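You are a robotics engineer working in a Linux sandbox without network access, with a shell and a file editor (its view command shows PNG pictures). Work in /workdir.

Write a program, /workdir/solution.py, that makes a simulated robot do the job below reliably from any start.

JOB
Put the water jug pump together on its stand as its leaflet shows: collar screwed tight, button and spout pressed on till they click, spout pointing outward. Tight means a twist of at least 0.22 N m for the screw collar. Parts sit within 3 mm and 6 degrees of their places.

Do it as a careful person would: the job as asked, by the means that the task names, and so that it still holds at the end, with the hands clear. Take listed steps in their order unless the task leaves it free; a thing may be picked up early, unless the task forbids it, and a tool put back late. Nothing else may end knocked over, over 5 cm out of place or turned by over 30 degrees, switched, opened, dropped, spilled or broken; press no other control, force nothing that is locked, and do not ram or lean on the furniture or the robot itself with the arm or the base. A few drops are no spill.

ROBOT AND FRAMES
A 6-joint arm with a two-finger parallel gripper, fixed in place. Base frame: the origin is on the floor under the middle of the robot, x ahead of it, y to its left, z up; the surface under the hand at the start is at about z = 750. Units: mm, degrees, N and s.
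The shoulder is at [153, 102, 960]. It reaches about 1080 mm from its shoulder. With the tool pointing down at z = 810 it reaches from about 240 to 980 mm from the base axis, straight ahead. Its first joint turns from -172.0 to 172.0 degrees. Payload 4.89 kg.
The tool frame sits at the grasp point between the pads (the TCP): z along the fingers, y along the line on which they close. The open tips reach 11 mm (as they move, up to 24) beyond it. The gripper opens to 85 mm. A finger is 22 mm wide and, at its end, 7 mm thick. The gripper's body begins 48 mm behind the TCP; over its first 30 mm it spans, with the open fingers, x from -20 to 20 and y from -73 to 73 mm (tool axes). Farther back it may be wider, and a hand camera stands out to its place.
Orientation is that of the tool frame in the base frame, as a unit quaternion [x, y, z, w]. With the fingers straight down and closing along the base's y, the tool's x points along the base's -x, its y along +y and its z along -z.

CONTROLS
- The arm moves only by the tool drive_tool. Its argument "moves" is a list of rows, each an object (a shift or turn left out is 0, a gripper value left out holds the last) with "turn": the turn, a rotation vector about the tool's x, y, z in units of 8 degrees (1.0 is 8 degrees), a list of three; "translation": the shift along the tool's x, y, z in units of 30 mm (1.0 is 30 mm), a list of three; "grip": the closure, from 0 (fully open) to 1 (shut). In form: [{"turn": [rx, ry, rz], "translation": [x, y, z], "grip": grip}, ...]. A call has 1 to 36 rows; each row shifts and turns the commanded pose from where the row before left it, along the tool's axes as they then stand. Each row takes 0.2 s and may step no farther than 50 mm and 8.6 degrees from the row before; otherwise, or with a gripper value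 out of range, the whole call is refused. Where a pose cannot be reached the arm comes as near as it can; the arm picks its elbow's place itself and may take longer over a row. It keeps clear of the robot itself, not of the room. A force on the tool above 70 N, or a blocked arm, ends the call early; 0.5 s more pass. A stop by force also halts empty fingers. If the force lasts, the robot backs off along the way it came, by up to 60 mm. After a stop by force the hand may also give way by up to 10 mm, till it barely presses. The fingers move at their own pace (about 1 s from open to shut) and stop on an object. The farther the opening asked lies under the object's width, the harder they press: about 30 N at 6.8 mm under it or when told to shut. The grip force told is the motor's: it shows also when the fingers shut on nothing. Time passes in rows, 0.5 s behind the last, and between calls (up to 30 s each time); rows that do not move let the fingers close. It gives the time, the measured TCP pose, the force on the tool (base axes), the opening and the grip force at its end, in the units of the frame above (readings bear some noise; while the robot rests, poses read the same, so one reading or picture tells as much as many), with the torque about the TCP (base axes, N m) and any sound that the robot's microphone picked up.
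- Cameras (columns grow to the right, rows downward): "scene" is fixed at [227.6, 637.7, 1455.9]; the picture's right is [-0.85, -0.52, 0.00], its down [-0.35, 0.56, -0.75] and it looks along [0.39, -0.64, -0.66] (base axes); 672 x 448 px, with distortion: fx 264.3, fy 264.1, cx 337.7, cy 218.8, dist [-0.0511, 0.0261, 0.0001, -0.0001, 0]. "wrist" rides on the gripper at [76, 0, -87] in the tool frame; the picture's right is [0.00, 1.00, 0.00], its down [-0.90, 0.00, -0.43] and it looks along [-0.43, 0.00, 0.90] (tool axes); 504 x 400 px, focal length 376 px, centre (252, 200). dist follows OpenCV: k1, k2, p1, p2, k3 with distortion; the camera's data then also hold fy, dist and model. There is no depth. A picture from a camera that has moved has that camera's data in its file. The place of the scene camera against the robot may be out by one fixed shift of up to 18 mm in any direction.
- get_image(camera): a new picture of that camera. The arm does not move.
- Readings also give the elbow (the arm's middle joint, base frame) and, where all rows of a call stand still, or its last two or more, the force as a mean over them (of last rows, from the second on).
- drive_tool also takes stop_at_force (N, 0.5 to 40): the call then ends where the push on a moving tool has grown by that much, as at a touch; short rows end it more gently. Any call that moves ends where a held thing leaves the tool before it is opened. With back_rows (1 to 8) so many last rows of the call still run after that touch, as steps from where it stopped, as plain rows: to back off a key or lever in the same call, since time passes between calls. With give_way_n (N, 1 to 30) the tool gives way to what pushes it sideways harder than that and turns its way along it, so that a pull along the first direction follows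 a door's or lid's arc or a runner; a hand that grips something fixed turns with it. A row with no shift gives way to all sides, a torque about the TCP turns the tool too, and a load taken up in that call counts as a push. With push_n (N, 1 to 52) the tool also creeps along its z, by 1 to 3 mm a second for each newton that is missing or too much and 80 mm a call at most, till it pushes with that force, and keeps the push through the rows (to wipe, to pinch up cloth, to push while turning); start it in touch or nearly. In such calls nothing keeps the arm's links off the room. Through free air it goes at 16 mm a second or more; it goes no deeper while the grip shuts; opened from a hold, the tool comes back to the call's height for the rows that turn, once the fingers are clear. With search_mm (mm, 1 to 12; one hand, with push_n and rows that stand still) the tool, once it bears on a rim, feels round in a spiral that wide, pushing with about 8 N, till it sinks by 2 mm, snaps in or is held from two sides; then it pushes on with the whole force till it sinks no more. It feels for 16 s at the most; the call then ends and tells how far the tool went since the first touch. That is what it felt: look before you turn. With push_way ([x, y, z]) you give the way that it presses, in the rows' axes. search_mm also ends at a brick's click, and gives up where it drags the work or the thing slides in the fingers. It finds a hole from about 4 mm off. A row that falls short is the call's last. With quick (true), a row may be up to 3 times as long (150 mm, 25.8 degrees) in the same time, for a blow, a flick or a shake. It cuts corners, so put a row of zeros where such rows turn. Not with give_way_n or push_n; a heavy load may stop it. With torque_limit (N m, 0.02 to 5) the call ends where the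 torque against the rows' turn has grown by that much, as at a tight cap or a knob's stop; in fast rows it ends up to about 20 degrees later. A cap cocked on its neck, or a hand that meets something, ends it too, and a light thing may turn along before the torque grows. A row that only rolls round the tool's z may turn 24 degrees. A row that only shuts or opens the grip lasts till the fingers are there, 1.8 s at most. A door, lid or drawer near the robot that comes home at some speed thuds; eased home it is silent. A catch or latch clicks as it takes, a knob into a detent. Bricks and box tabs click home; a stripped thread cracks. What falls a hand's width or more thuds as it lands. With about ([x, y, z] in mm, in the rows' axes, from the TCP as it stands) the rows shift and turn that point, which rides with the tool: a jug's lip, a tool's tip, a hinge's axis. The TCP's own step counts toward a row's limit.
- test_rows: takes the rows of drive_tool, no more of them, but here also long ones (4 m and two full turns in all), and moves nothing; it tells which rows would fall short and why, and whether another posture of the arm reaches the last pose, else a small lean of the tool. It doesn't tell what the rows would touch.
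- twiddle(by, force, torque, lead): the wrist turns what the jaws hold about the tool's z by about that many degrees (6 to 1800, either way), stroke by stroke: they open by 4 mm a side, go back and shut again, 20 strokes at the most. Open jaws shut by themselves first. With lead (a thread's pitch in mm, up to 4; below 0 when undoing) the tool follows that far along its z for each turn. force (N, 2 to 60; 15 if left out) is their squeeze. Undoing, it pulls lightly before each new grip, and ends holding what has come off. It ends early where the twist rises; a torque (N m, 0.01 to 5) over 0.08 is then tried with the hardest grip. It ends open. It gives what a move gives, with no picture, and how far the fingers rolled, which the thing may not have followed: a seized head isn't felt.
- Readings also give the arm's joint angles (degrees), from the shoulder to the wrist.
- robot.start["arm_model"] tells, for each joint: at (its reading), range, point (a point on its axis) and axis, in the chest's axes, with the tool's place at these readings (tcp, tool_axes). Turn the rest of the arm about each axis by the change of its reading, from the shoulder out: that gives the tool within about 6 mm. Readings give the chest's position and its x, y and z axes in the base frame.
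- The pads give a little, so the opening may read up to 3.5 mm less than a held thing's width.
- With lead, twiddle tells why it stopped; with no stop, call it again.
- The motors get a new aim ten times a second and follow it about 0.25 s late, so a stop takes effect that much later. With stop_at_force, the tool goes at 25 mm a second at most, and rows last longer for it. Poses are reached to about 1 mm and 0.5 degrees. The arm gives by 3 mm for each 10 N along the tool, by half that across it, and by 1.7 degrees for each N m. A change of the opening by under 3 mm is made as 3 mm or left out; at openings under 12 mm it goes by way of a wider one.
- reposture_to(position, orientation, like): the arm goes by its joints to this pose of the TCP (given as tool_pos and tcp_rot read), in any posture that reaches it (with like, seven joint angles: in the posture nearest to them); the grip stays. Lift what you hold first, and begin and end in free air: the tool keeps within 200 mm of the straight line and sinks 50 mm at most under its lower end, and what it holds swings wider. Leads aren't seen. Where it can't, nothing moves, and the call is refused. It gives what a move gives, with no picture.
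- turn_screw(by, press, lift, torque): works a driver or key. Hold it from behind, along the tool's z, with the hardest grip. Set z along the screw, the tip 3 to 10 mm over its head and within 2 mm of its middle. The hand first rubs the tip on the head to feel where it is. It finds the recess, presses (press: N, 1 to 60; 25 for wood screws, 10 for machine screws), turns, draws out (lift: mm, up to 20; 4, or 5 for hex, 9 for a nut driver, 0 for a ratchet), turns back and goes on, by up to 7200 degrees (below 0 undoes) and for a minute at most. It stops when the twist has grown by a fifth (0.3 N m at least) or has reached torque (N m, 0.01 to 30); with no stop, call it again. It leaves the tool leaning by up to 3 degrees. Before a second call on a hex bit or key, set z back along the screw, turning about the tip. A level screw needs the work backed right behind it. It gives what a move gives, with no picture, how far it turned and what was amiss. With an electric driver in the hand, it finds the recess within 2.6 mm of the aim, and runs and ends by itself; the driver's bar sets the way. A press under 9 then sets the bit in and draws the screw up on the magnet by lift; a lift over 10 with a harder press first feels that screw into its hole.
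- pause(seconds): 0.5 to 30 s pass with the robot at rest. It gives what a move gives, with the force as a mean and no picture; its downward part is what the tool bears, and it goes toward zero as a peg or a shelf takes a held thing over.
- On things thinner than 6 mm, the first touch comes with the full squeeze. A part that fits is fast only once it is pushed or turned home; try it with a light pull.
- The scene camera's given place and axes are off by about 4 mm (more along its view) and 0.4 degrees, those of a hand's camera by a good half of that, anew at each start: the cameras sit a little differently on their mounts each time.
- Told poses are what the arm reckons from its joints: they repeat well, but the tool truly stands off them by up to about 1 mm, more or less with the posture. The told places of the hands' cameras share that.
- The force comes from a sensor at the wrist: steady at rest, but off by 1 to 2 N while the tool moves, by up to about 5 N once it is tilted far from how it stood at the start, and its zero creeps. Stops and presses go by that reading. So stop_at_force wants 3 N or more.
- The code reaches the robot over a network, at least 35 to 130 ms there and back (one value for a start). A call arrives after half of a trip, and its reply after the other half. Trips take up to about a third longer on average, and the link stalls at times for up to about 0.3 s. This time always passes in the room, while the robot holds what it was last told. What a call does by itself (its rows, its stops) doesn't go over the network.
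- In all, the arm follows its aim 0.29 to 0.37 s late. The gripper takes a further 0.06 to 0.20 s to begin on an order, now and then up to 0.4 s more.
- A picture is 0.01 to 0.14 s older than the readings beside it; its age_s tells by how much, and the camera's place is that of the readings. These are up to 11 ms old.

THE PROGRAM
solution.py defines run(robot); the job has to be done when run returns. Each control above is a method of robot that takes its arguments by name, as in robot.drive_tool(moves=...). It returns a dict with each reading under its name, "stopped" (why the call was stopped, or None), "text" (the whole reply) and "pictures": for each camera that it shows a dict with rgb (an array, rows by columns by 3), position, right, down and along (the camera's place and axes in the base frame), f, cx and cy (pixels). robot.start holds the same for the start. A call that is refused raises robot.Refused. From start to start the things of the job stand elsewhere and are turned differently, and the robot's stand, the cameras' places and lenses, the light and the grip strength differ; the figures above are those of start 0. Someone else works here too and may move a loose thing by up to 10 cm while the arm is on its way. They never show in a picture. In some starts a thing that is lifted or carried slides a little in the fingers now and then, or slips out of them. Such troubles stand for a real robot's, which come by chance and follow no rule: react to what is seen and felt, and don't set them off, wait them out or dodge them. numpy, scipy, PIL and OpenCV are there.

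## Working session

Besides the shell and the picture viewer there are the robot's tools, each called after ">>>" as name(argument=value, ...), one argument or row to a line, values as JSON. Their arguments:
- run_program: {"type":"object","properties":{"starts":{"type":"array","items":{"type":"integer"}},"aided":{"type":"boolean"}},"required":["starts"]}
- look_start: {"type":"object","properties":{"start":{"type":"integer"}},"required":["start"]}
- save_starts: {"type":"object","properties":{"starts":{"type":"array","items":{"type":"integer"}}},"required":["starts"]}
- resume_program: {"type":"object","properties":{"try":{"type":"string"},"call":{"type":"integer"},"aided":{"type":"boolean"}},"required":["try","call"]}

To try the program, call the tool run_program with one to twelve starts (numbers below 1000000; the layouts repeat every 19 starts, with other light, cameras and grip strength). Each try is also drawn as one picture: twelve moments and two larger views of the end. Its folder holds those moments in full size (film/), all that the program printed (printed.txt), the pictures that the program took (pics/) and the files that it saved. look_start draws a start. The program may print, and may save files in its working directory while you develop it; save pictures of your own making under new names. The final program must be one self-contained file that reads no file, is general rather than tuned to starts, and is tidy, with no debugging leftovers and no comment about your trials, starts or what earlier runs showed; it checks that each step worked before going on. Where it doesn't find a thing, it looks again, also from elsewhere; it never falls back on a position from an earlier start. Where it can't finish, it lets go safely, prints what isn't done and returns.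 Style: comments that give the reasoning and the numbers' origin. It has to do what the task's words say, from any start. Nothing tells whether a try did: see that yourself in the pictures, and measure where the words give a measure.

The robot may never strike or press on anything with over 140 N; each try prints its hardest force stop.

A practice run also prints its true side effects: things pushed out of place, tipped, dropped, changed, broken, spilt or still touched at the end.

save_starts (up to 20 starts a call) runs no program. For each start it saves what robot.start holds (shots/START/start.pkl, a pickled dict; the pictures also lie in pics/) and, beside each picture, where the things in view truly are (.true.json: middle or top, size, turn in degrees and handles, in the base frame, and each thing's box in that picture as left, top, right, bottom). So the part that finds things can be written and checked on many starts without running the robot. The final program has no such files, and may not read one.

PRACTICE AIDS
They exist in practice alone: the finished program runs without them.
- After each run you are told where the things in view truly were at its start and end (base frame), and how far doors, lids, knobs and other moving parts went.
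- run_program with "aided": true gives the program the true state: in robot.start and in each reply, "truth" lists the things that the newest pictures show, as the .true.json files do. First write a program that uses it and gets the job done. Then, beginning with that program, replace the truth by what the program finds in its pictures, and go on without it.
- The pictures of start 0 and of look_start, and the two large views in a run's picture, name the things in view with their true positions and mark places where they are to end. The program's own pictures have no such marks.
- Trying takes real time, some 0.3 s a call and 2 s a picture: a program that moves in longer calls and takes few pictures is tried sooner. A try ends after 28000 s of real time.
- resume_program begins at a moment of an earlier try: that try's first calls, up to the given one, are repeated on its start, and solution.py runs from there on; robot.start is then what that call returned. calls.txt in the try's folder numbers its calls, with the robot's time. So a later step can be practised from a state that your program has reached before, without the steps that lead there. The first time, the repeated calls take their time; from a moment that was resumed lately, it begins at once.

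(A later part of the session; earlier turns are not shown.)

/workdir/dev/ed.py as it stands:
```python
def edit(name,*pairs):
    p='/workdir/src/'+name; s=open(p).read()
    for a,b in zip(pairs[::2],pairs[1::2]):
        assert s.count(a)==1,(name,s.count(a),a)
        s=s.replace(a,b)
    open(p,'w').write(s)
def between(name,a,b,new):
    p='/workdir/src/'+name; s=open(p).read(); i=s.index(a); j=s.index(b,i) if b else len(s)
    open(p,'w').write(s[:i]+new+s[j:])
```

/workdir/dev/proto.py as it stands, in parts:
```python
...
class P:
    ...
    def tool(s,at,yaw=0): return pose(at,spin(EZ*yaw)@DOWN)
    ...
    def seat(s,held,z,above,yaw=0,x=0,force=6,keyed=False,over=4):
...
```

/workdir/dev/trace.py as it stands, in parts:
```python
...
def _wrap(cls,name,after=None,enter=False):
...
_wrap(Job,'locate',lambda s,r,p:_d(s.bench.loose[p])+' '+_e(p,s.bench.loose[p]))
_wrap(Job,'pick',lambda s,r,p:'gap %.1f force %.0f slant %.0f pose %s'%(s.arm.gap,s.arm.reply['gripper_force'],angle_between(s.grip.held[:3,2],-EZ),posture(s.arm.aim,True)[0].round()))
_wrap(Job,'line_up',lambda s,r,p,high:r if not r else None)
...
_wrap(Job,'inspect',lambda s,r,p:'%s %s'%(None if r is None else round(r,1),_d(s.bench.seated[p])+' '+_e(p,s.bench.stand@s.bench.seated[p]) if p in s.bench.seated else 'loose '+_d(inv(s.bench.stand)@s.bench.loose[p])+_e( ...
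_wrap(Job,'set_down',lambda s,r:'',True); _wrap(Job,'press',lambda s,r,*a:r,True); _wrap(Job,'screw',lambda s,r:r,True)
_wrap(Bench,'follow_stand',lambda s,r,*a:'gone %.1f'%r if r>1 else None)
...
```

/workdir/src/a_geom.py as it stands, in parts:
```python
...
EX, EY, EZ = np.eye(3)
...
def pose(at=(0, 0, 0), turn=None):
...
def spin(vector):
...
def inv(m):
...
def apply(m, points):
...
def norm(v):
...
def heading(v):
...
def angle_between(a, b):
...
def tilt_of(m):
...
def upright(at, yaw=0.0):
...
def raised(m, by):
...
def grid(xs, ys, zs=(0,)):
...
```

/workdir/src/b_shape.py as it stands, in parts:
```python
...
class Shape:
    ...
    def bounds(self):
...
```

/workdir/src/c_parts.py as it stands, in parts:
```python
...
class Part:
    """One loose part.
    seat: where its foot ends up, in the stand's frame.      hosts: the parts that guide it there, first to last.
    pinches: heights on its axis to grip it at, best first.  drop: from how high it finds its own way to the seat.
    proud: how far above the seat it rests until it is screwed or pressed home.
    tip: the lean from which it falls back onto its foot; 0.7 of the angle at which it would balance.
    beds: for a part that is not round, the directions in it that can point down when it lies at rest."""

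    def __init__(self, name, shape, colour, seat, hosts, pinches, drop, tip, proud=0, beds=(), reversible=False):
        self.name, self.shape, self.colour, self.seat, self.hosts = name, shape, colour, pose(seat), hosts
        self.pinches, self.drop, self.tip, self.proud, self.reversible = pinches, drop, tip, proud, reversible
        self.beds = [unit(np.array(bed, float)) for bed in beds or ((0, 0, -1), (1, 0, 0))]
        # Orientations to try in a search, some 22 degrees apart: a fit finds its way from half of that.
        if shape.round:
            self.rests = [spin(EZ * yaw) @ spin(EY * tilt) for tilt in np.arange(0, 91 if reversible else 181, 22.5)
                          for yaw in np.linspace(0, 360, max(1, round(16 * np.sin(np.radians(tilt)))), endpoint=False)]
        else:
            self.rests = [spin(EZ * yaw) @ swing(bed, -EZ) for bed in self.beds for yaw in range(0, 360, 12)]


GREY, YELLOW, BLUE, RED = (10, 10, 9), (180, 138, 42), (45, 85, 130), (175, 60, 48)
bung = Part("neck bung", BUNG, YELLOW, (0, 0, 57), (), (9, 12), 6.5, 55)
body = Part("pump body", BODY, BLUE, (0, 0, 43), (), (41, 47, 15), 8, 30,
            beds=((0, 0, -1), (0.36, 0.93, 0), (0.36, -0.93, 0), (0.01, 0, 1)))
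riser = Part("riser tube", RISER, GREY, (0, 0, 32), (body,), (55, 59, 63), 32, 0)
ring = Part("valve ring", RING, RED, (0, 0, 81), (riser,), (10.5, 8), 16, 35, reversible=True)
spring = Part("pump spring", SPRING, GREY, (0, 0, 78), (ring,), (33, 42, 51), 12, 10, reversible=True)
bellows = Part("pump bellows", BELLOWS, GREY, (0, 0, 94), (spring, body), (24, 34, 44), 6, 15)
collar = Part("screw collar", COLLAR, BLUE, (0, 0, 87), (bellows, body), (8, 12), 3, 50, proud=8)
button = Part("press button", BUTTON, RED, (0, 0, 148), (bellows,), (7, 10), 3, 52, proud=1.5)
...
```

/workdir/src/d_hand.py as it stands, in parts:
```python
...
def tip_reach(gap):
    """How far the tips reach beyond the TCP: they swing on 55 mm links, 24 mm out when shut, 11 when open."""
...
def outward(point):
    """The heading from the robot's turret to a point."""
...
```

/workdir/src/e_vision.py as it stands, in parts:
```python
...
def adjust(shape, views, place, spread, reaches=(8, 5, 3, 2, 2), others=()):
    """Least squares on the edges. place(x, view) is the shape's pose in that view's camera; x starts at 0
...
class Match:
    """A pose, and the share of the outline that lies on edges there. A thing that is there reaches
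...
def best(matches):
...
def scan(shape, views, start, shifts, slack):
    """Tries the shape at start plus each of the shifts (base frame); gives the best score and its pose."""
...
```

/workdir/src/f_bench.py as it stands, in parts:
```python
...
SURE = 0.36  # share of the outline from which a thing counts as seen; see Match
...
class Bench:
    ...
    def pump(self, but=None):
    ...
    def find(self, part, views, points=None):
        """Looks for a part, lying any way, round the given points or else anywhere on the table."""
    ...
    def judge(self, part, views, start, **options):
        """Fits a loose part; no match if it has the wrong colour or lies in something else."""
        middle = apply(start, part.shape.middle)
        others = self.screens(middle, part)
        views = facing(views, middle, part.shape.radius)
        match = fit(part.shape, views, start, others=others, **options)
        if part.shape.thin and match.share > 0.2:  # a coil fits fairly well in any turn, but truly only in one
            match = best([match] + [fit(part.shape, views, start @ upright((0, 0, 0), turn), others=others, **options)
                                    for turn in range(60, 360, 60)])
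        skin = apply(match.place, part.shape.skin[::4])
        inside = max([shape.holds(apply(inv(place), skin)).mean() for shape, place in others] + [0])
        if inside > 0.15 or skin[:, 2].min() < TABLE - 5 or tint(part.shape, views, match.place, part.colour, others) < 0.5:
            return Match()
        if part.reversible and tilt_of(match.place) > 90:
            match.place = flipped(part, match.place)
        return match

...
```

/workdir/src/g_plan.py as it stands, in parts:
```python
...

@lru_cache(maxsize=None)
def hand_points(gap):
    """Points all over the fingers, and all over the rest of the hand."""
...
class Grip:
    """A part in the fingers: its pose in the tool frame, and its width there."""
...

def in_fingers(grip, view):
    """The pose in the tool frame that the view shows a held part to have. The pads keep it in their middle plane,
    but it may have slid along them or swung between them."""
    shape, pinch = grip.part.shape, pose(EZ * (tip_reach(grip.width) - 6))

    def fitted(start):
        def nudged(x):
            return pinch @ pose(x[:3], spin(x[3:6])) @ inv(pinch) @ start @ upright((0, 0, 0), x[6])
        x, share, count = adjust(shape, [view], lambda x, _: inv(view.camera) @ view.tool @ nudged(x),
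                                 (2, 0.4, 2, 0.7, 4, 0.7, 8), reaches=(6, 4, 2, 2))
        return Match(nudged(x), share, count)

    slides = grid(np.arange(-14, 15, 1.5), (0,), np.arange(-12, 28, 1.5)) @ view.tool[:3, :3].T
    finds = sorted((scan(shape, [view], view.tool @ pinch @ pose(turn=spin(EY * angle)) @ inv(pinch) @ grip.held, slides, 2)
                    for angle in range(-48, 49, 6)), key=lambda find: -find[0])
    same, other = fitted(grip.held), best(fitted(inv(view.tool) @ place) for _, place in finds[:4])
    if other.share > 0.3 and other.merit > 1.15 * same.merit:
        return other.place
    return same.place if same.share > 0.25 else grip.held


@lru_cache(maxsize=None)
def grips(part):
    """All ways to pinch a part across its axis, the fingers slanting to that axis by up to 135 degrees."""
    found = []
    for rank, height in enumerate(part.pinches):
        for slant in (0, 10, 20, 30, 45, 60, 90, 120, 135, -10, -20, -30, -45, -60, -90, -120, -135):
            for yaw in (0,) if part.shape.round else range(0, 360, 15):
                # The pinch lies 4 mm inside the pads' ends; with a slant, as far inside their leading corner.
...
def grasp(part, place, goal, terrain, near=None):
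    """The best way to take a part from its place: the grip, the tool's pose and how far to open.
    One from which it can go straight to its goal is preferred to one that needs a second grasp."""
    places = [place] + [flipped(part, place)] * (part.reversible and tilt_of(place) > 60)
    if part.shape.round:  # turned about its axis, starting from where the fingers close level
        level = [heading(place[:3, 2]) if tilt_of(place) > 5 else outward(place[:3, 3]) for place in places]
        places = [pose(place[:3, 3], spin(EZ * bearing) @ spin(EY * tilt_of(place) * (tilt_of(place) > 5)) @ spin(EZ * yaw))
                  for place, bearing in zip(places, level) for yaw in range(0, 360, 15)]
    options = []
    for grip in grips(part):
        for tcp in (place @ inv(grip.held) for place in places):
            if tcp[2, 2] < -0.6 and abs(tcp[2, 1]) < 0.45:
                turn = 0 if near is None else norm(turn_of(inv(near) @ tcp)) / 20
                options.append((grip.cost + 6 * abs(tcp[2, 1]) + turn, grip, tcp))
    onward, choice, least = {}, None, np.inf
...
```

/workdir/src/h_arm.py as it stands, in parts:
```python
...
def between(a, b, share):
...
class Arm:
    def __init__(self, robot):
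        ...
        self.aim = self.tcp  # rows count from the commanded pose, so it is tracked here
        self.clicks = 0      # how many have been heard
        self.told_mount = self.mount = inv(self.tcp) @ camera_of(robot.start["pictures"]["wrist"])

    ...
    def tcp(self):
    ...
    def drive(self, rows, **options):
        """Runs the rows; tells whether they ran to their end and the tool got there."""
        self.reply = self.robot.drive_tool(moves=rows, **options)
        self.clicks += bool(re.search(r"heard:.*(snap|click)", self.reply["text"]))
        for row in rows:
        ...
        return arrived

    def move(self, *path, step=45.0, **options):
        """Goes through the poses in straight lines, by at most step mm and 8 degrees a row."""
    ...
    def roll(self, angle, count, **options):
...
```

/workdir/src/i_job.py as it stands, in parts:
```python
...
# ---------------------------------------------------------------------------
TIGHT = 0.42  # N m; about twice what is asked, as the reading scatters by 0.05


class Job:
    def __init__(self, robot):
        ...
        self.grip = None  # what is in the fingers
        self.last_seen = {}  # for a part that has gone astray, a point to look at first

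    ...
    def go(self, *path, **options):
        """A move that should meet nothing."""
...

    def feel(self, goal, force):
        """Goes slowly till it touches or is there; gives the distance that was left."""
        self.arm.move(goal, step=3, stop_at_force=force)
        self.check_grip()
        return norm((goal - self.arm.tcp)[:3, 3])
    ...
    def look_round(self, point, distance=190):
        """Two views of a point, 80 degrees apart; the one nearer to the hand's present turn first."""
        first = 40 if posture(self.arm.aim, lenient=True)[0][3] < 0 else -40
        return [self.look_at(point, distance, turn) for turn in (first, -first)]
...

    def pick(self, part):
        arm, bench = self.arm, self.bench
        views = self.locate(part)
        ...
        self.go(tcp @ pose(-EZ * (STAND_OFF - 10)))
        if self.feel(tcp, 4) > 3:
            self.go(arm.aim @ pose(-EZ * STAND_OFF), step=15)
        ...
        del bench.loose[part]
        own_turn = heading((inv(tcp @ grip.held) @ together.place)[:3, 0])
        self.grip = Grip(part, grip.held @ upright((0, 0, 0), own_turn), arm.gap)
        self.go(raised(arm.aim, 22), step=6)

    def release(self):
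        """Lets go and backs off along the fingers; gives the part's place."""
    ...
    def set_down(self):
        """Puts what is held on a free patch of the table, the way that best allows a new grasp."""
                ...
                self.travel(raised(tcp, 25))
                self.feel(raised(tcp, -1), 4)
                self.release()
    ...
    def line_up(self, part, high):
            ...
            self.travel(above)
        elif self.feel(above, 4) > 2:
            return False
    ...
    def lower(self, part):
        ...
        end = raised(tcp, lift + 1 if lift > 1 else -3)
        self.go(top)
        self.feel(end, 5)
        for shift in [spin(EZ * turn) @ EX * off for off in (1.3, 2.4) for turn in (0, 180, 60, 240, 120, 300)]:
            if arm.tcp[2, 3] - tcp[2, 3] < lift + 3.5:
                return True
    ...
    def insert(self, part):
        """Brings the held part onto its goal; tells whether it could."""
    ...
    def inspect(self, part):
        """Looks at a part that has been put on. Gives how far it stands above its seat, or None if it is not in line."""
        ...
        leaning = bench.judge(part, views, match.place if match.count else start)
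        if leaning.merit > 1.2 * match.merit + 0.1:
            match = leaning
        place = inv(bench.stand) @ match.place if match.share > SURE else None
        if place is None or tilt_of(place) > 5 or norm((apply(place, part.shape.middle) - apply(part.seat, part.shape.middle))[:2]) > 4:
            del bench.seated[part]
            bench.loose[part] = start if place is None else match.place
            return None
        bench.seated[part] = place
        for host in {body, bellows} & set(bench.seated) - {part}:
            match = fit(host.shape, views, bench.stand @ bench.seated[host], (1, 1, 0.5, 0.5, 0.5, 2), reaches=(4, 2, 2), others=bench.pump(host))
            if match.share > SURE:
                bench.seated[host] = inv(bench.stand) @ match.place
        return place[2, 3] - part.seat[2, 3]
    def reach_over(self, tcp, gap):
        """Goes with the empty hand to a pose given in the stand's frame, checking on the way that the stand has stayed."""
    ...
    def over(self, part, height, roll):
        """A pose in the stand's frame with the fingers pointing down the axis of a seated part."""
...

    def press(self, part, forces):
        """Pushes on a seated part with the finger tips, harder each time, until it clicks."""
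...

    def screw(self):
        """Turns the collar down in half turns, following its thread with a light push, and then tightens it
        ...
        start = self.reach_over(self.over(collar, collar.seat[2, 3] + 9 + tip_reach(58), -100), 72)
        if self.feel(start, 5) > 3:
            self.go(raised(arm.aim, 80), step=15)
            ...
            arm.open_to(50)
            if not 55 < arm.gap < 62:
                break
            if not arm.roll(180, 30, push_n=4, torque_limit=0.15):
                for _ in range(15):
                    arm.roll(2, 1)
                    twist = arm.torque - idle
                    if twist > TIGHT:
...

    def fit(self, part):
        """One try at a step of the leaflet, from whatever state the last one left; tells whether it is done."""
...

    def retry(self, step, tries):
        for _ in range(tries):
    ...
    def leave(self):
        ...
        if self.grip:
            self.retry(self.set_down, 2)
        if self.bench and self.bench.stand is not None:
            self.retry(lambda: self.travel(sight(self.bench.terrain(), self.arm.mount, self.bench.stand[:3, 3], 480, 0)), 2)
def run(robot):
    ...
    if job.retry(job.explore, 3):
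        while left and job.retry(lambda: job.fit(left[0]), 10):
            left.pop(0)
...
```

```bash
cd /workdir; cat > /tmp/e.py <<'EOF'
exec(open('/workdir/dev/ed.py').read())
edit('f_bench.py','''        if part.shape.thin and match.share > 0.2:  # a coil fits fairly well in any turn, but truly only in one
            match = best([match] + [fit(part.shape, views, start @ upright((0, 0, 0), turn), others=others, **options)
                                    for turn in range(60, 360, 60)])
''','')
between('g_plan.py','def in_fingers','@lru_cache(maxsize=None)\ndef grips','''def in_fingers(grip, view):
    """The pose in the tool frame that the view shows a held part to have. The pads keep it in their middle plane,
    but it may have slid along them or swung between them. One view tells the distance of a coil or a fluted
    wall to 3 mm only, so these are taken to slide along the fingers, unless they have plainly gone elsewhere."""
    shape, pinch = grip.part.shape, pose(EZ * (tip_reach(grip.width) - 6))
    vague = shape.thin or shape.rough

    def fitted(start, across, swung):
        def nudged(x):
            return pinch @ pose(x[:3], spin(x[3:6])) @ inv(pinch) @ start @ upright((0, 0, 0), x[6])
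        x, share, count = adjust(shape, [view], lambda x, _: inv(view.camera) @ view.tool @ nudged(x),
                                 (across, 0.4, 2, 0.7, swung, 0.7, 8), reaches=(6, 4, 2, 2))
        return Match(nudged(x), share, count)

    slides = grid(np.arange(-14, 15, 1.5), (0,), np.arange(-12, 28, 1.5)) @ view.tool[:3, :3].T
    swings = [pinch @ pose(turn=spin(EY * angle)) @ inv(pinch) for angle in range(-48, 49, 6)]
    finds = sorted((scan(shape, [view], view.tool @ swung @ grip.held, slides, 2) for swung in swings),
                   key=lambda find: -find[0])
    same = fitted(grip.held, *((0.03, 0.3) if vague else (2, 4)))
    other = best(fitted(inv(view.tool) @ place, 2, 4) for _, place in finds[:4])
    ends = np.outer(shape.bounds[:, 2], EZ)
    plain = not vague or norm(apply(other.place, ends) - apply(same.place, ends)).max() > 4
    if plain and other.share > 0.3 and other.merit > 1.15 * same.merit:
        return other.place
    return same.place if same.share > 0.25 else grip.held


''')
edit('g_plan.py','''        level = [heading(place[:3, 2]) if tilt_of(place) > 5 else outward(place[:3, 3]) for place in places]
        places = [pose(place[:3, 3], spin(EZ * bearing) @ spin(EY * tilt_of(place) * (tilt_of(place) > 5)) @ spin(EZ * yaw))
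                  for place, bearing in zip(places, level) for yaw in range(0, 360, 15)]
''','''        middle = apply(place, part.shape.middle)
        levels = [spin(EZ * heading(place[:3, 2])) @ spin(EY * tilt_of(place)) if tilt_of(place) > 5
                  else spin(EZ * outward(middle)) for place in places]
        places = [pose(middle, level @ spin(EZ * yaw)) @ pose(-part.shape.middle)
                  for level in levels for yaw in range(0, 360, 15)]
''')
edit('c_parts.py','''    proud: how far above the seat it rests until it is screwed or pressed home.
''','''    proud: how far above the seat it rests until it is screwed or pressed home.
    straddle: the opening at which the finger tips bear on its top.
''','''tip, proud=0, beds=(), reversible=False):''','''tip, proud=0, straddle=0, beds=(),
                 reversible=False):''',
'''        self.pinches, self.drop, self.tip, self.proud, self.reversible = pinches, drop, tip, proud, reversible
''','''        self.pinches, self.drop, self.tip, self.proud = pinches, drop, tip, proud
        self.straddle, self.reversible = straddle, reversible
''','(9, 12), 6.5, 55)','(9, 12), 6.5, 55, straddle=30)','(41, 47, 15), 8, 30,','(41, 47, 15), 8, 30, straddle=42,',
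'16, 35, reversible','16, 35, straddle=15, reversible','3, 50, proud=8)','3, 50, proud=8, straddle=46)')
edit('h_arm.py','''        self.clicks = 0      # how many have been heard
''','''        self.clicked = False
''','self.clicks += bool(','self.clicked |= bool(')
edit('i_job.py','''        self.last_seen = {}  #''','''        self.screwed = False
        self.last_seen = {}  #''',
'''    def feel(self, goal, force):
        """Goes slowly till it touches or is there; gives the distance that was left."""
        self.arm.move(goal, step=3, stop_at_force=force)
''','''    def feel(self, goal, step=3):
        """Goes slowly till it touches or is there; gives the distance that was left.
        The stop comes 0.3 s late, which adds about 5 N for each mm of step."""
        self.arm.move(goal, step=step, stop_at_force=4)
''','''        first = 40 if''','''        first = 55 if''','80 degrees apart','110 degrees apart',
'''    def pick(self, part):
        arm, bench''','''    def take(self, part):
        """Closes the fingers on a loose part, after a last look from just above it."""
        arm, bench''',
'self.feel(tcp, 4) > 3','self.feel(tcp) > 3',
'''        own_turn = heading((inv(tcp @ grip.held) @ together.place)[:3, 0])
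        self.grip = Grip(part, grip.held @ upright((0, 0, 0), own_turn), arm.gap)
        self.go(raised(arm.aim, 22), step=6)
''','''        landed = (inv(arm.tcp) @ tcp)[:3, 3] * [1, 0, 1]  # along y the closing fingers have centred it
        own_turn = heading((inv(tcp @ grip.held) @ together.place)[:3, 0])
        self.grip = Grip(part, pose(landed) @ grip.held @ upright((0, 0, 0), own_turn), arm.gap)
''','self.feel(raised(tcp, -1), 4)','self.feel(raised(tcp, -1), 1.5)','elif self.feel(above, 4) > 2','elif self.feel(above) > 2',
'''        self.go(top)
        self.feel(end, 5)
''','''        self.go(top)
        self.feel(end, 1)
''','''            self.feel(end, 5)
        return False
''','''            self.feel(end, 1)
        return arm.tcp[2, 3] - tcp[2, 3] < lift + 3.5
''','self.feel(start, 5) > 3','self.feel(start) > 3','arm.roll(180, 30, push_n','arm.roll(180, 36, push_n',
'''                for _ in range(15):
                    arm.roll(2, 1)
''','''                for _ in range(20):
                    arm.roll(1.5, 1)
''','''            if not 55 < arm.gap < 62:
                break
''','''            if not 55 < arm.gap < 62:
                break
            self.screwed = True
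''',
'''        place = inv(bench.stand) @ match.place if match.share > SURE else None
        if place is None or tilt_of(place) > 5 or norm((apply(place, part.shape.middle) - apply(part.seat, part.shape.middle))[:2]) > 4:
            del bench.seated[part]
            bench.loose[part] = start if place is None else match.place
            return None
''','''        place = inv(bench.stand) @ (match.place if match.share > SURE else start)
        aside = norm(apply(inv(part.seat) @ place, part.shape.middle * EZ)[:2])
        if match.share < SURE or tilt_of(place) > 7 or aside > 4.5:
            del bench.seated[part]
            bench.loose[part] = bench.stand @ place
            return None
''','''        if leaning.merit > 1.2 * match.merit + 0.1:''','''        if leaning.merit > 1.2 * match.merit + 0.1:''',
'''            match = fit(host.shape, views, bench.stand @ bench.seated[host], (1, 1, 0.5, 0.5, 0.5, 2), reaches=(4, 2, 2), others=bench.pump(host))
''','''            match = fit(host.shape, views, bench.stand @ bench.seated[host], (1, 1, 0.5, 0.5, 0.5, 2),
                        reaches=(4, 2, 2), others=bench.pump(host))
''')
between('i_job.py','    def press(self','    def screw(self','''    def press(self, part, forces=()):
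        """Sets the finger tips on a seated part and pushes; gives how far above its seat they then feel it."""
        arm = self.arm
        height = part.seat[2, 3] + part.shape.skin[:, 2].max() + tip_reach(part.straddle)
        home = self.reach_over(self.over(part, height, 0), part.straddle)
        self.go(raised(home, max(self.bench.seated[part][2, 3] - part.seat[2, 3], part.proud) + 8), step=15)
        self.feel(raised(home, -4), 1)
        if forces:
            self.push(forces)
            self.go(raised(arm.aim, 4))
            self.feel(raised(home, -4), 1)
        high = arm.tcp[2, 3] - home[2, 3]
        self.bench.seated[part][2, 3] = part.seat[2, 3] + high
        self.go(raised(arm.aim, 30), step=10)
        return high

    def push(self, forces):
        """Pushes along the fingers with one force after the other, until it clicks."""
        for force in forces:
            if not self.arm.clicked:
                self.arm.drive([{}] * 6, push_n=force)

''')
between('i_job.py','    def fit(self, part)','    def retry','''    # ----- the steps -----

    @property
    def fast(self):
        """Whether the part in work may be locked to the pump, so that lifting it would lift the pump."""
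        return self.screwed or self.arm.clicked

    def put_on(self, part):
        """Takes a loose part and lets it go in its place; tells whether it could."""
        if not self.grip:
            self.take(part)
            self.go(raised(self.arm.aim, 22), step=6)
        if not self.insert(part):
            self.set_down()
            return False
        if part is spout and angle_between(self.arm.aim[:3, 2], -EZ) < 15:
            self.push(PUSHES)  # the finger tips bear on its shoulder
        self.release()
        return True

    def correct_spout(self):
        """Takes the spout where it stands in the outlet, turns it outward and pushes it home."""
        arm, bench = self.arm, self.bench
        bench.loose[spout] = bench.stand @ bench.seated.pop(spout)
        self.take(spout)
        self.go(pose(apply(arm.aim, self.grip.held[:3, 3]), bench.stand[:3, :3]) @ inv(self.grip.held), step=5)
        self.push(PUSHES)
        self.release()
        self.inspect(spout)

    def fit(self, part):
        """One try at a step of the leaflet, from whatever state the last one left; tells whether it is done."""
        arm, bench = self.arm, self.bench
        if self.fast and self.grip:
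            self.release()
        if not (self.fast or part in bench.seated or self.put_on(part)):
            return False
        high = self.inspect(part)
        if high is None:
            return False
        if part is collar:
            return self.screw() and self.press(collar) < SEATED
        if part is button:
            high = self.press(button, PUSHES)
        elif part is spout:
            if not arm.clicked or abs(heading(bench.seated[spout][:3, 0])) > 4:
                self.correct_spout()
                return False
        elif part is spring:
            high -= 2  # a coil's height shows less well, and if it hangs, it hangs 17 mm high
        elif high > SEATED:
            high = self.press(part, (10,))
        if high < SEATED and (arm.clicked or not part.proud):
            return True
        if not self.fast:
            bench.loose[part] = bench.stand @ bench.seated.pop(part)
        return False

    def step(self, part):
        self.screwed = self.arm.clicked = False
        return self.retry(lambda: self.fit(part), 10)

''')
edit('i_job.py','job.retry(lambda: job.fit(left[0]), 10)','job.step(left[0])','''            self.retry(self.set_down, 2)
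''','''            self.retry(self.release if self.fast else self.set_down, 2)
''','''scatters by 0.05
''','''scatters by 0.05
SEATED = 2.4  # a part is down if it stands less than this above its seat: the task's 3 mm less the measuring error
PUSHES = (12, 18, 24, 30, 38, 46, 52)  # N; rising to the most that the arm gives, so as to use no more than is needed
''')
s=open('/workdir/dev/trace.py').read()
s=s.replace("_wrap(Job,'pick'","_wrap(Job,'take'").replace("_wrap(Job,'screw',lambda s,r:r,True)","_wrap(Job,'screw',lambda s,r:r,True); _wrap(Job,'correct_spout',lambda s,r:r,True)")
open('/workdir/dev/trace.py','w').write(s)
EOF
python3 /tmp/e.py && dev/build.sh && python3 -c "
import sys; sys.path.insert(0,'/workdir'); import solution"
```

```text
1671 solution.py
```

>>> run_program(
  starts=[14,0,1],
  aided=true,
)

```text
start 14: the program ran to its end; ended at 221 s after 147 calls; force stops 0; side effects: none; picture: runs/029_start14/film.png
truly, at the start (base frame, mm): pump stand middle [652.0, 84.0, 790.0], turned -96.0 degrees; neck bung middle [683.0, 525.0, 758.0], turned 90.0 degrees; pump body middle [568.0, 265.0, 786.0], turned 96.0 degrees; riser tube middle [438.0, 277.0, 784.0], turned 75.0 degrees; valve ring middle [780.0, 328.0, 757.0], turned 76.0 degrees; pump spring middle [497.0, 161.0, 782.0], turned -57.0 degrees; pump bellows middle [531.0, -226.0, 790.0], turned -80.0 degrees; screw collar middle [419.0, -186.0, 760.0], turned 152.0 degrees; press button middle [458.0, -87.0, 759.0], turned -167.0 degrees; pump spout middle [670.0, -199.0, 808.0], turned -90.0 degrees; pump parts board middle [615.0, 315.0, 770.0], turned -90.0 degrees
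truly, at the end (base frame, mm): pump stand middle [652.0, 84.0, 790.0], turned -96.0 degrees; neck bung middle [683.0, 525.0, 758.0], turned 90.0 degrees; pump body middle [568.0, 265.0, 786.0], turned 96.0 degrees; riser tube middle [438.0, 277.0, 784.0], turned 75.0 degrees; valve ring middle [780.0, 328.0, 757.0], turned 76.0 degrees; pump spring middle [497.0, 161.0, 782.0], turned -57.0 degrees; pump bellows middle [531.0, -226.0, 790.0], turned -80.0 degrees; screw collar middle [419.0, -186.0, 760.0], turned 152.0 degrees; press button middle [458.0, -87.0, 759.0], turned -167.0 degrees; pump spout middle [670.0, -199.0, 808.0], turned -90.0 degrees
   0   0    0 > explore 
   4   2    1   find_leaflet  [ 114.8 1302.4  750. ] t0.0 y3
  28  12    2   survey  10
  31  13    9 ! explore  Trouble('no place to look from')
Trying again: no place to look from
  31  13    9 > explore 
  56  23    9   survey  10
  78  32   18 ! explore  Trouble('no place to look from')
Trying again: no place to look from
  78  32   18 > explore 
 102  42   18   survey  10
 145  58   29 ! explore  Trouble('the stand is not in sight')
Trying again: the stand is not in sight
Not done: neck bung, pump body, riser tube, valve ring, pump spring, pump bellows, screw collar, press button, pump spout
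 147  58   29 end

start 0: the program ran to its end; ended at 911 s after 501 calls; force stops 0; side effects: none; picture: runs/029_start0/film.png
truly, at the start (base frame, mm): pump stand middle [641.0, -75.0, 790.0], turned -71.0 degrees; neck bung middle [615.0, 273.0, 762.0], turned 123.0 degrees; pump body middle [733.0, 245.0, 787.0], turned 148.0 degrees; riser tube middle [626.0, 349.0, 784.0], turned -124.0 degrees; valve ring middle [563.0, 118.0, 765.0], turned -31.0 degrees; pump spring middle [478.0, 191.0, 782.0], turned -27.0 degrees; pump bellows middle [587.0, -400.0, 790.0], turned 161.0 degrees; screw collar middle [746.0, -361.0, 766.0], turned -79.0 degrees; press button middle [468.0, -260.0, 759.0], turned -175.0 degrees; pump spout middle [688.0, -345.0, 808.0], turned -85.0 degrees; spout board middle [630.0, -315.0, 764.0], turned -85.0 degrees
truly, at the end (base frame, mm): pump stand middle [641.0, -75.0, 790.0], turned -71.0 degrees; pump body middle [654.0, -72.0, 822.0], turned -32.0 degrees; pump bellows middle [637.0, -61.0, 876.0], turned 90.0 degrees; screw collar middle [636.0, -61.0, 847.0], turned -35.0 degrees; press button middle [637.0, -61.0, 908.0], turned -144.0 degrees; pump spout middle [430.0, -322.0, 758.0], turned -132.0 degrees; pump leaflet middle [875.0, -60.0, 883.0], turned -92.0 degrees; pump parts board middle [636.0, 159.0, 770.0], turned -90.0 degrees
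423  90   65   locate pump spout [ 657.1 -112.7  783.8] t90.1 y-109 ERR [-2.3  1.3  0. ] tilt 90/90
 428  91   65   ! take pump spout Trouble('no way to grip the pump spout')
 428  91   65 ! fit pump spout Trouble('no way to grip the pump spout')
Trying again: no way to grip the pump spout
 428  91   65 > fit pump spout
 437  93   66   locate pump spout [ 657.2 -113.   783.6] t90.1 y-109 ERR [-2.2  1.1 -0.2] tilt 90/90
 442  94   66   ! take pump spout Trouble('no way to grip the pump spout')
 442  94   66 ! fit pump spout Trouble('no way to grip the pump spout')
Trying again: no way to grip the pump spout
 442  94   66 > fit pump spout
 451  96   66   locate pump spout [ 657.2 -113.   783.9] t90.3 y-109 ERR [-2.2  1.1  0. ] tilt 90/90
 459  97   67   take pump spout gap 10.4 force 20 slant 90 pose [-27.  -2.   9.  -8.]
 460  97   67   insert pump spout False at [57.7  2.5 56. ] t90.2 y-39
 460  97   67   > set_down 
 464  97   67     drive 4 False tcp [ 456.2 -294.6  779. ] F [0.7, 0.4, 1.6] T [0.01, 0.1, -0.01] gap 10.4/20.7 stopped in row 18: the force on the tool changed by as much  []
 466  97   67   set_down  
 466  97   67 fit pump spout False
 466  97   67 > fit pump spout
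 475  99   68   locate pump spout [ 417.9 -265.7  761.3] t94.9 y-132 ERR [-1.4  1.8 -0.3] tilt 95/95
 475  99   68   ! take pump spout Trouble('no way to grip the pump spout')
 475  99   68 ! fit pump spout Trouble('no way to grip the pump spout')
Trying again: no way to grip the pump spout
 475  99   68 > fit pump spout
 483 101   68   locate pump spout [ 417.9 -265.6  762. ] t95.2 y-132 ERR [-1.5  1.9  0.1] tilt 95/95
 483 101   68   ! take pump spout Trouble('no way to grip the pump spout')
 483 101   68 ! fit pump spout Trouble('no way to grip the pump spout')
Trying again: no way to grip the pump spout
 483 101   68 > fit pump spout
 491 103   69   locate pump spout [ 417.9 -265.8  761.1] t94.9 y-132 ERR [-1.4  1.7 -0.5] tilt 95/95
 491 103   69   ! take pump spout Trouble('no way to grip the pump spout')
 491 103   69 ! fit pump spout Trouble('no way to grip the pump spout')
Trying again: no way to grip the pump spout
 491 103   69 > fit pump spout
 499 105   69   locate pump spout [ 418.  -265.6  761.4] t95.1 y-132 ERR [-1.4  1.9 -0.2] tilt 95/95
 499 105   69   ! take pump spout Trouble('no way to grip the pump spout')
 499 105   69 ! fit pump spout Trouble('no way to grip the pump spout')
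Trying again: no way to grip the pump spout
Not done: pump spout
 501 105   69 end

start 1: the program ran to its end; ended at 1034 s after 760 calls; force stops 0; side effects: none; picture: runs/029_start1/film.png
truly, at the start (base frame, mm): pump stand middle [686.0, 79.0, 790.0], turned -98.0 degrees; neck bung middle [527.0, 85.0, 758.0], turned 107.0 degrees; pump body middle [650.0, 383.0, 786.0], turned 101.0 degrees; riser tube middle [555.0, 217.0, 784.0], turned 100.0 degrees; valve ring middle [497.0, 236.0, 757.0], turned 24.0 degrees; pump spring middle [895.0, 406.0, 782.0], turned 128.0 degrees; pump bellows middle [483.0, -38.0, 782.0], turned 11.0 degrees; screw collar middle [651.0, -294.0, 764.0], turned 93.0 degrees; press button middle [891.0, -312.0, 759.0], turned -65.0 degrees; pump spout middle [712.0, -207.0, 808.0], turned -93.0 degrees; pump parts board middle [665.0, 315.0, 770.0], turned -90.0 degrees; pump leaflet middle [893.0, 68.0, 883.0], turned -90.0 degrees
truly, at the end (base frame, mm): pump stand middle [686.0, 79.0, 790.0], turned -98.0 degrees; pump body middle [686.0, 73.0, 822.0], turned -99.0 degrees; riser tube middle [689.0, 94.0, 816.0], turned 76.0 degrees; valve ring middle [688.0, 94.0, 838.0], turned 25.0 degrees; pump spring middle [705.0, 88.0, 867.0], turned 83.0 degrees; pump bellows middle [494.0, 125.0, 782.0], turned 21.0 degrees; screw collar middle [651.0, -294.0, 764.0], turned 93.0 degrees; press button middle [891.0, -312.0, 759.0], turned -65.0 degrees; pump spout middle [712.0, -207.0, 808.0], turned -93.0 degrees; pump leaflet middle [893.0, 68.0, 883.0], turned -90.0 degrees; pump parts board middle [665.0, 315.0, 770.0], turned -90.0 degrees; spout board middle [659.0, -170.0, 764.0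], turned -93.0 degrees
F [-0.6, 0.3, 0.0] T [-0.02, -0.06, -0.02] gap 40.5/27.0 stopped in row 3: the force on the tool changed by as much a []
 728 160   78   line_up pump bellows False False
 731 161   78   in_fingers [ 0.1  0.  -0.1] [ 0.1 -0.7  0. ] 0.62 ERR [ 0.  -0.5  1.1] tilt 1/2
 732 161   78   drive 4 False tcp [689.6  94.  938.6] F [-0.8, 0.3, 0.1] T [-0.03, -0.09, -0.01] gap 40.5/27.5 stopped in row 3: the force on the tool changed by as much a []
 732 161   78   line_up pump bellows False False
 735 162   79   in_fingers [ 0.1 -0.   0.1] [ 0.  -0.8  0. ] 0.62 ERR [-0.4 -0.2  1.1] tilt 1/2
 736 162   79   drive 4 False tcp [688.8  93.8 939.1] F [-0.4, 0.6, 1.3] T [-0.06, -0.04, -0.02] gap 40.5/27.6 stopped in row 3: the force on the tool changed by as much a []
 736 162   79   line_up pump bellows False False
 739 163   79   in_fingers [ 0.  0. -0.] [ 0.  -0.1  0. ] 0.61 ERR [-0.3 -0.3  1.3] tilt 0/1
 740 163   79   drive 4 False tcp [689.7  94.6 939.1] F [-0.2, 0.4, 1.2] T [-0.03, -0.02, -0.01] gap 40.5/27.2 stopped in row 3: the force on the tool changed by as much a []
 740 163   79   line_up pump bellows False False
 743 164   79   in_fingers [0.1 0.  0. ] [ 0.1 -0.4  0. ] 0.61 ERR [-0.  -0.5  0.4] tilt 0/1
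 744 164   80   drive 4 False tcp [689.   93.6 939. ] F [-0.4, 0.3, 1.2] T [-0.03, -0.05, -0.01] gap 40.5/27.0 stopped in row 3: the force on the tool changed by as much a []
 744 164   80   line_up pump bellows False False
 747 165   80   in_fingers [ 0. -0.  0.] [-0.  -0.3  0. ] 0.63 ERR [ 0.1 -0.   1. ] tilt 0/1
 748 165   80   drive 4 False tcp [688.9  94.4 939.3] F [-0.4, 0.5, 1.0] T [-0.09, -0.07, -0.03] gap 40.5/26.9 stopped in row 3: the force on the tool changed by as much a []
 748 165   80   line_up pump bellows False False
 751 166   80   in_fingers [-0.  0.  0.] [ 0.  -0.1  0. ] 0.63 ERR [ 0.4 -0.2  0.3] tilt 0/1
 752 166   80   drive 4 False tcp [690.2  94.  939.3] F [-0.3, 0.5, 1.1] T [-0.04, 0.0, -0.02] gap 40.5/26.8 stopped in row 3: the force on the tool changed by as much a []
 752 166   80   line_up pump bellows False False
 753 166   80   insert pump bellows False at [ -0.7   0.9 155.8] t0.3 y97
 753 166   80   > set_down 
 756 166   81     drive 4 False tcp [494.9 125.5 794.1] F [-0.2, 0.5, 0.6] T [-0.04, -0.02, -0.01] gap 40.5/26.6 stopped in row 18: the force on the tool changed by as much  []
 758 166   81   set_down  
 758 166   81 fit pump bellows False
Not done: pump bellows, screw collar, press button, pump spout
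 760 166   81 end
```

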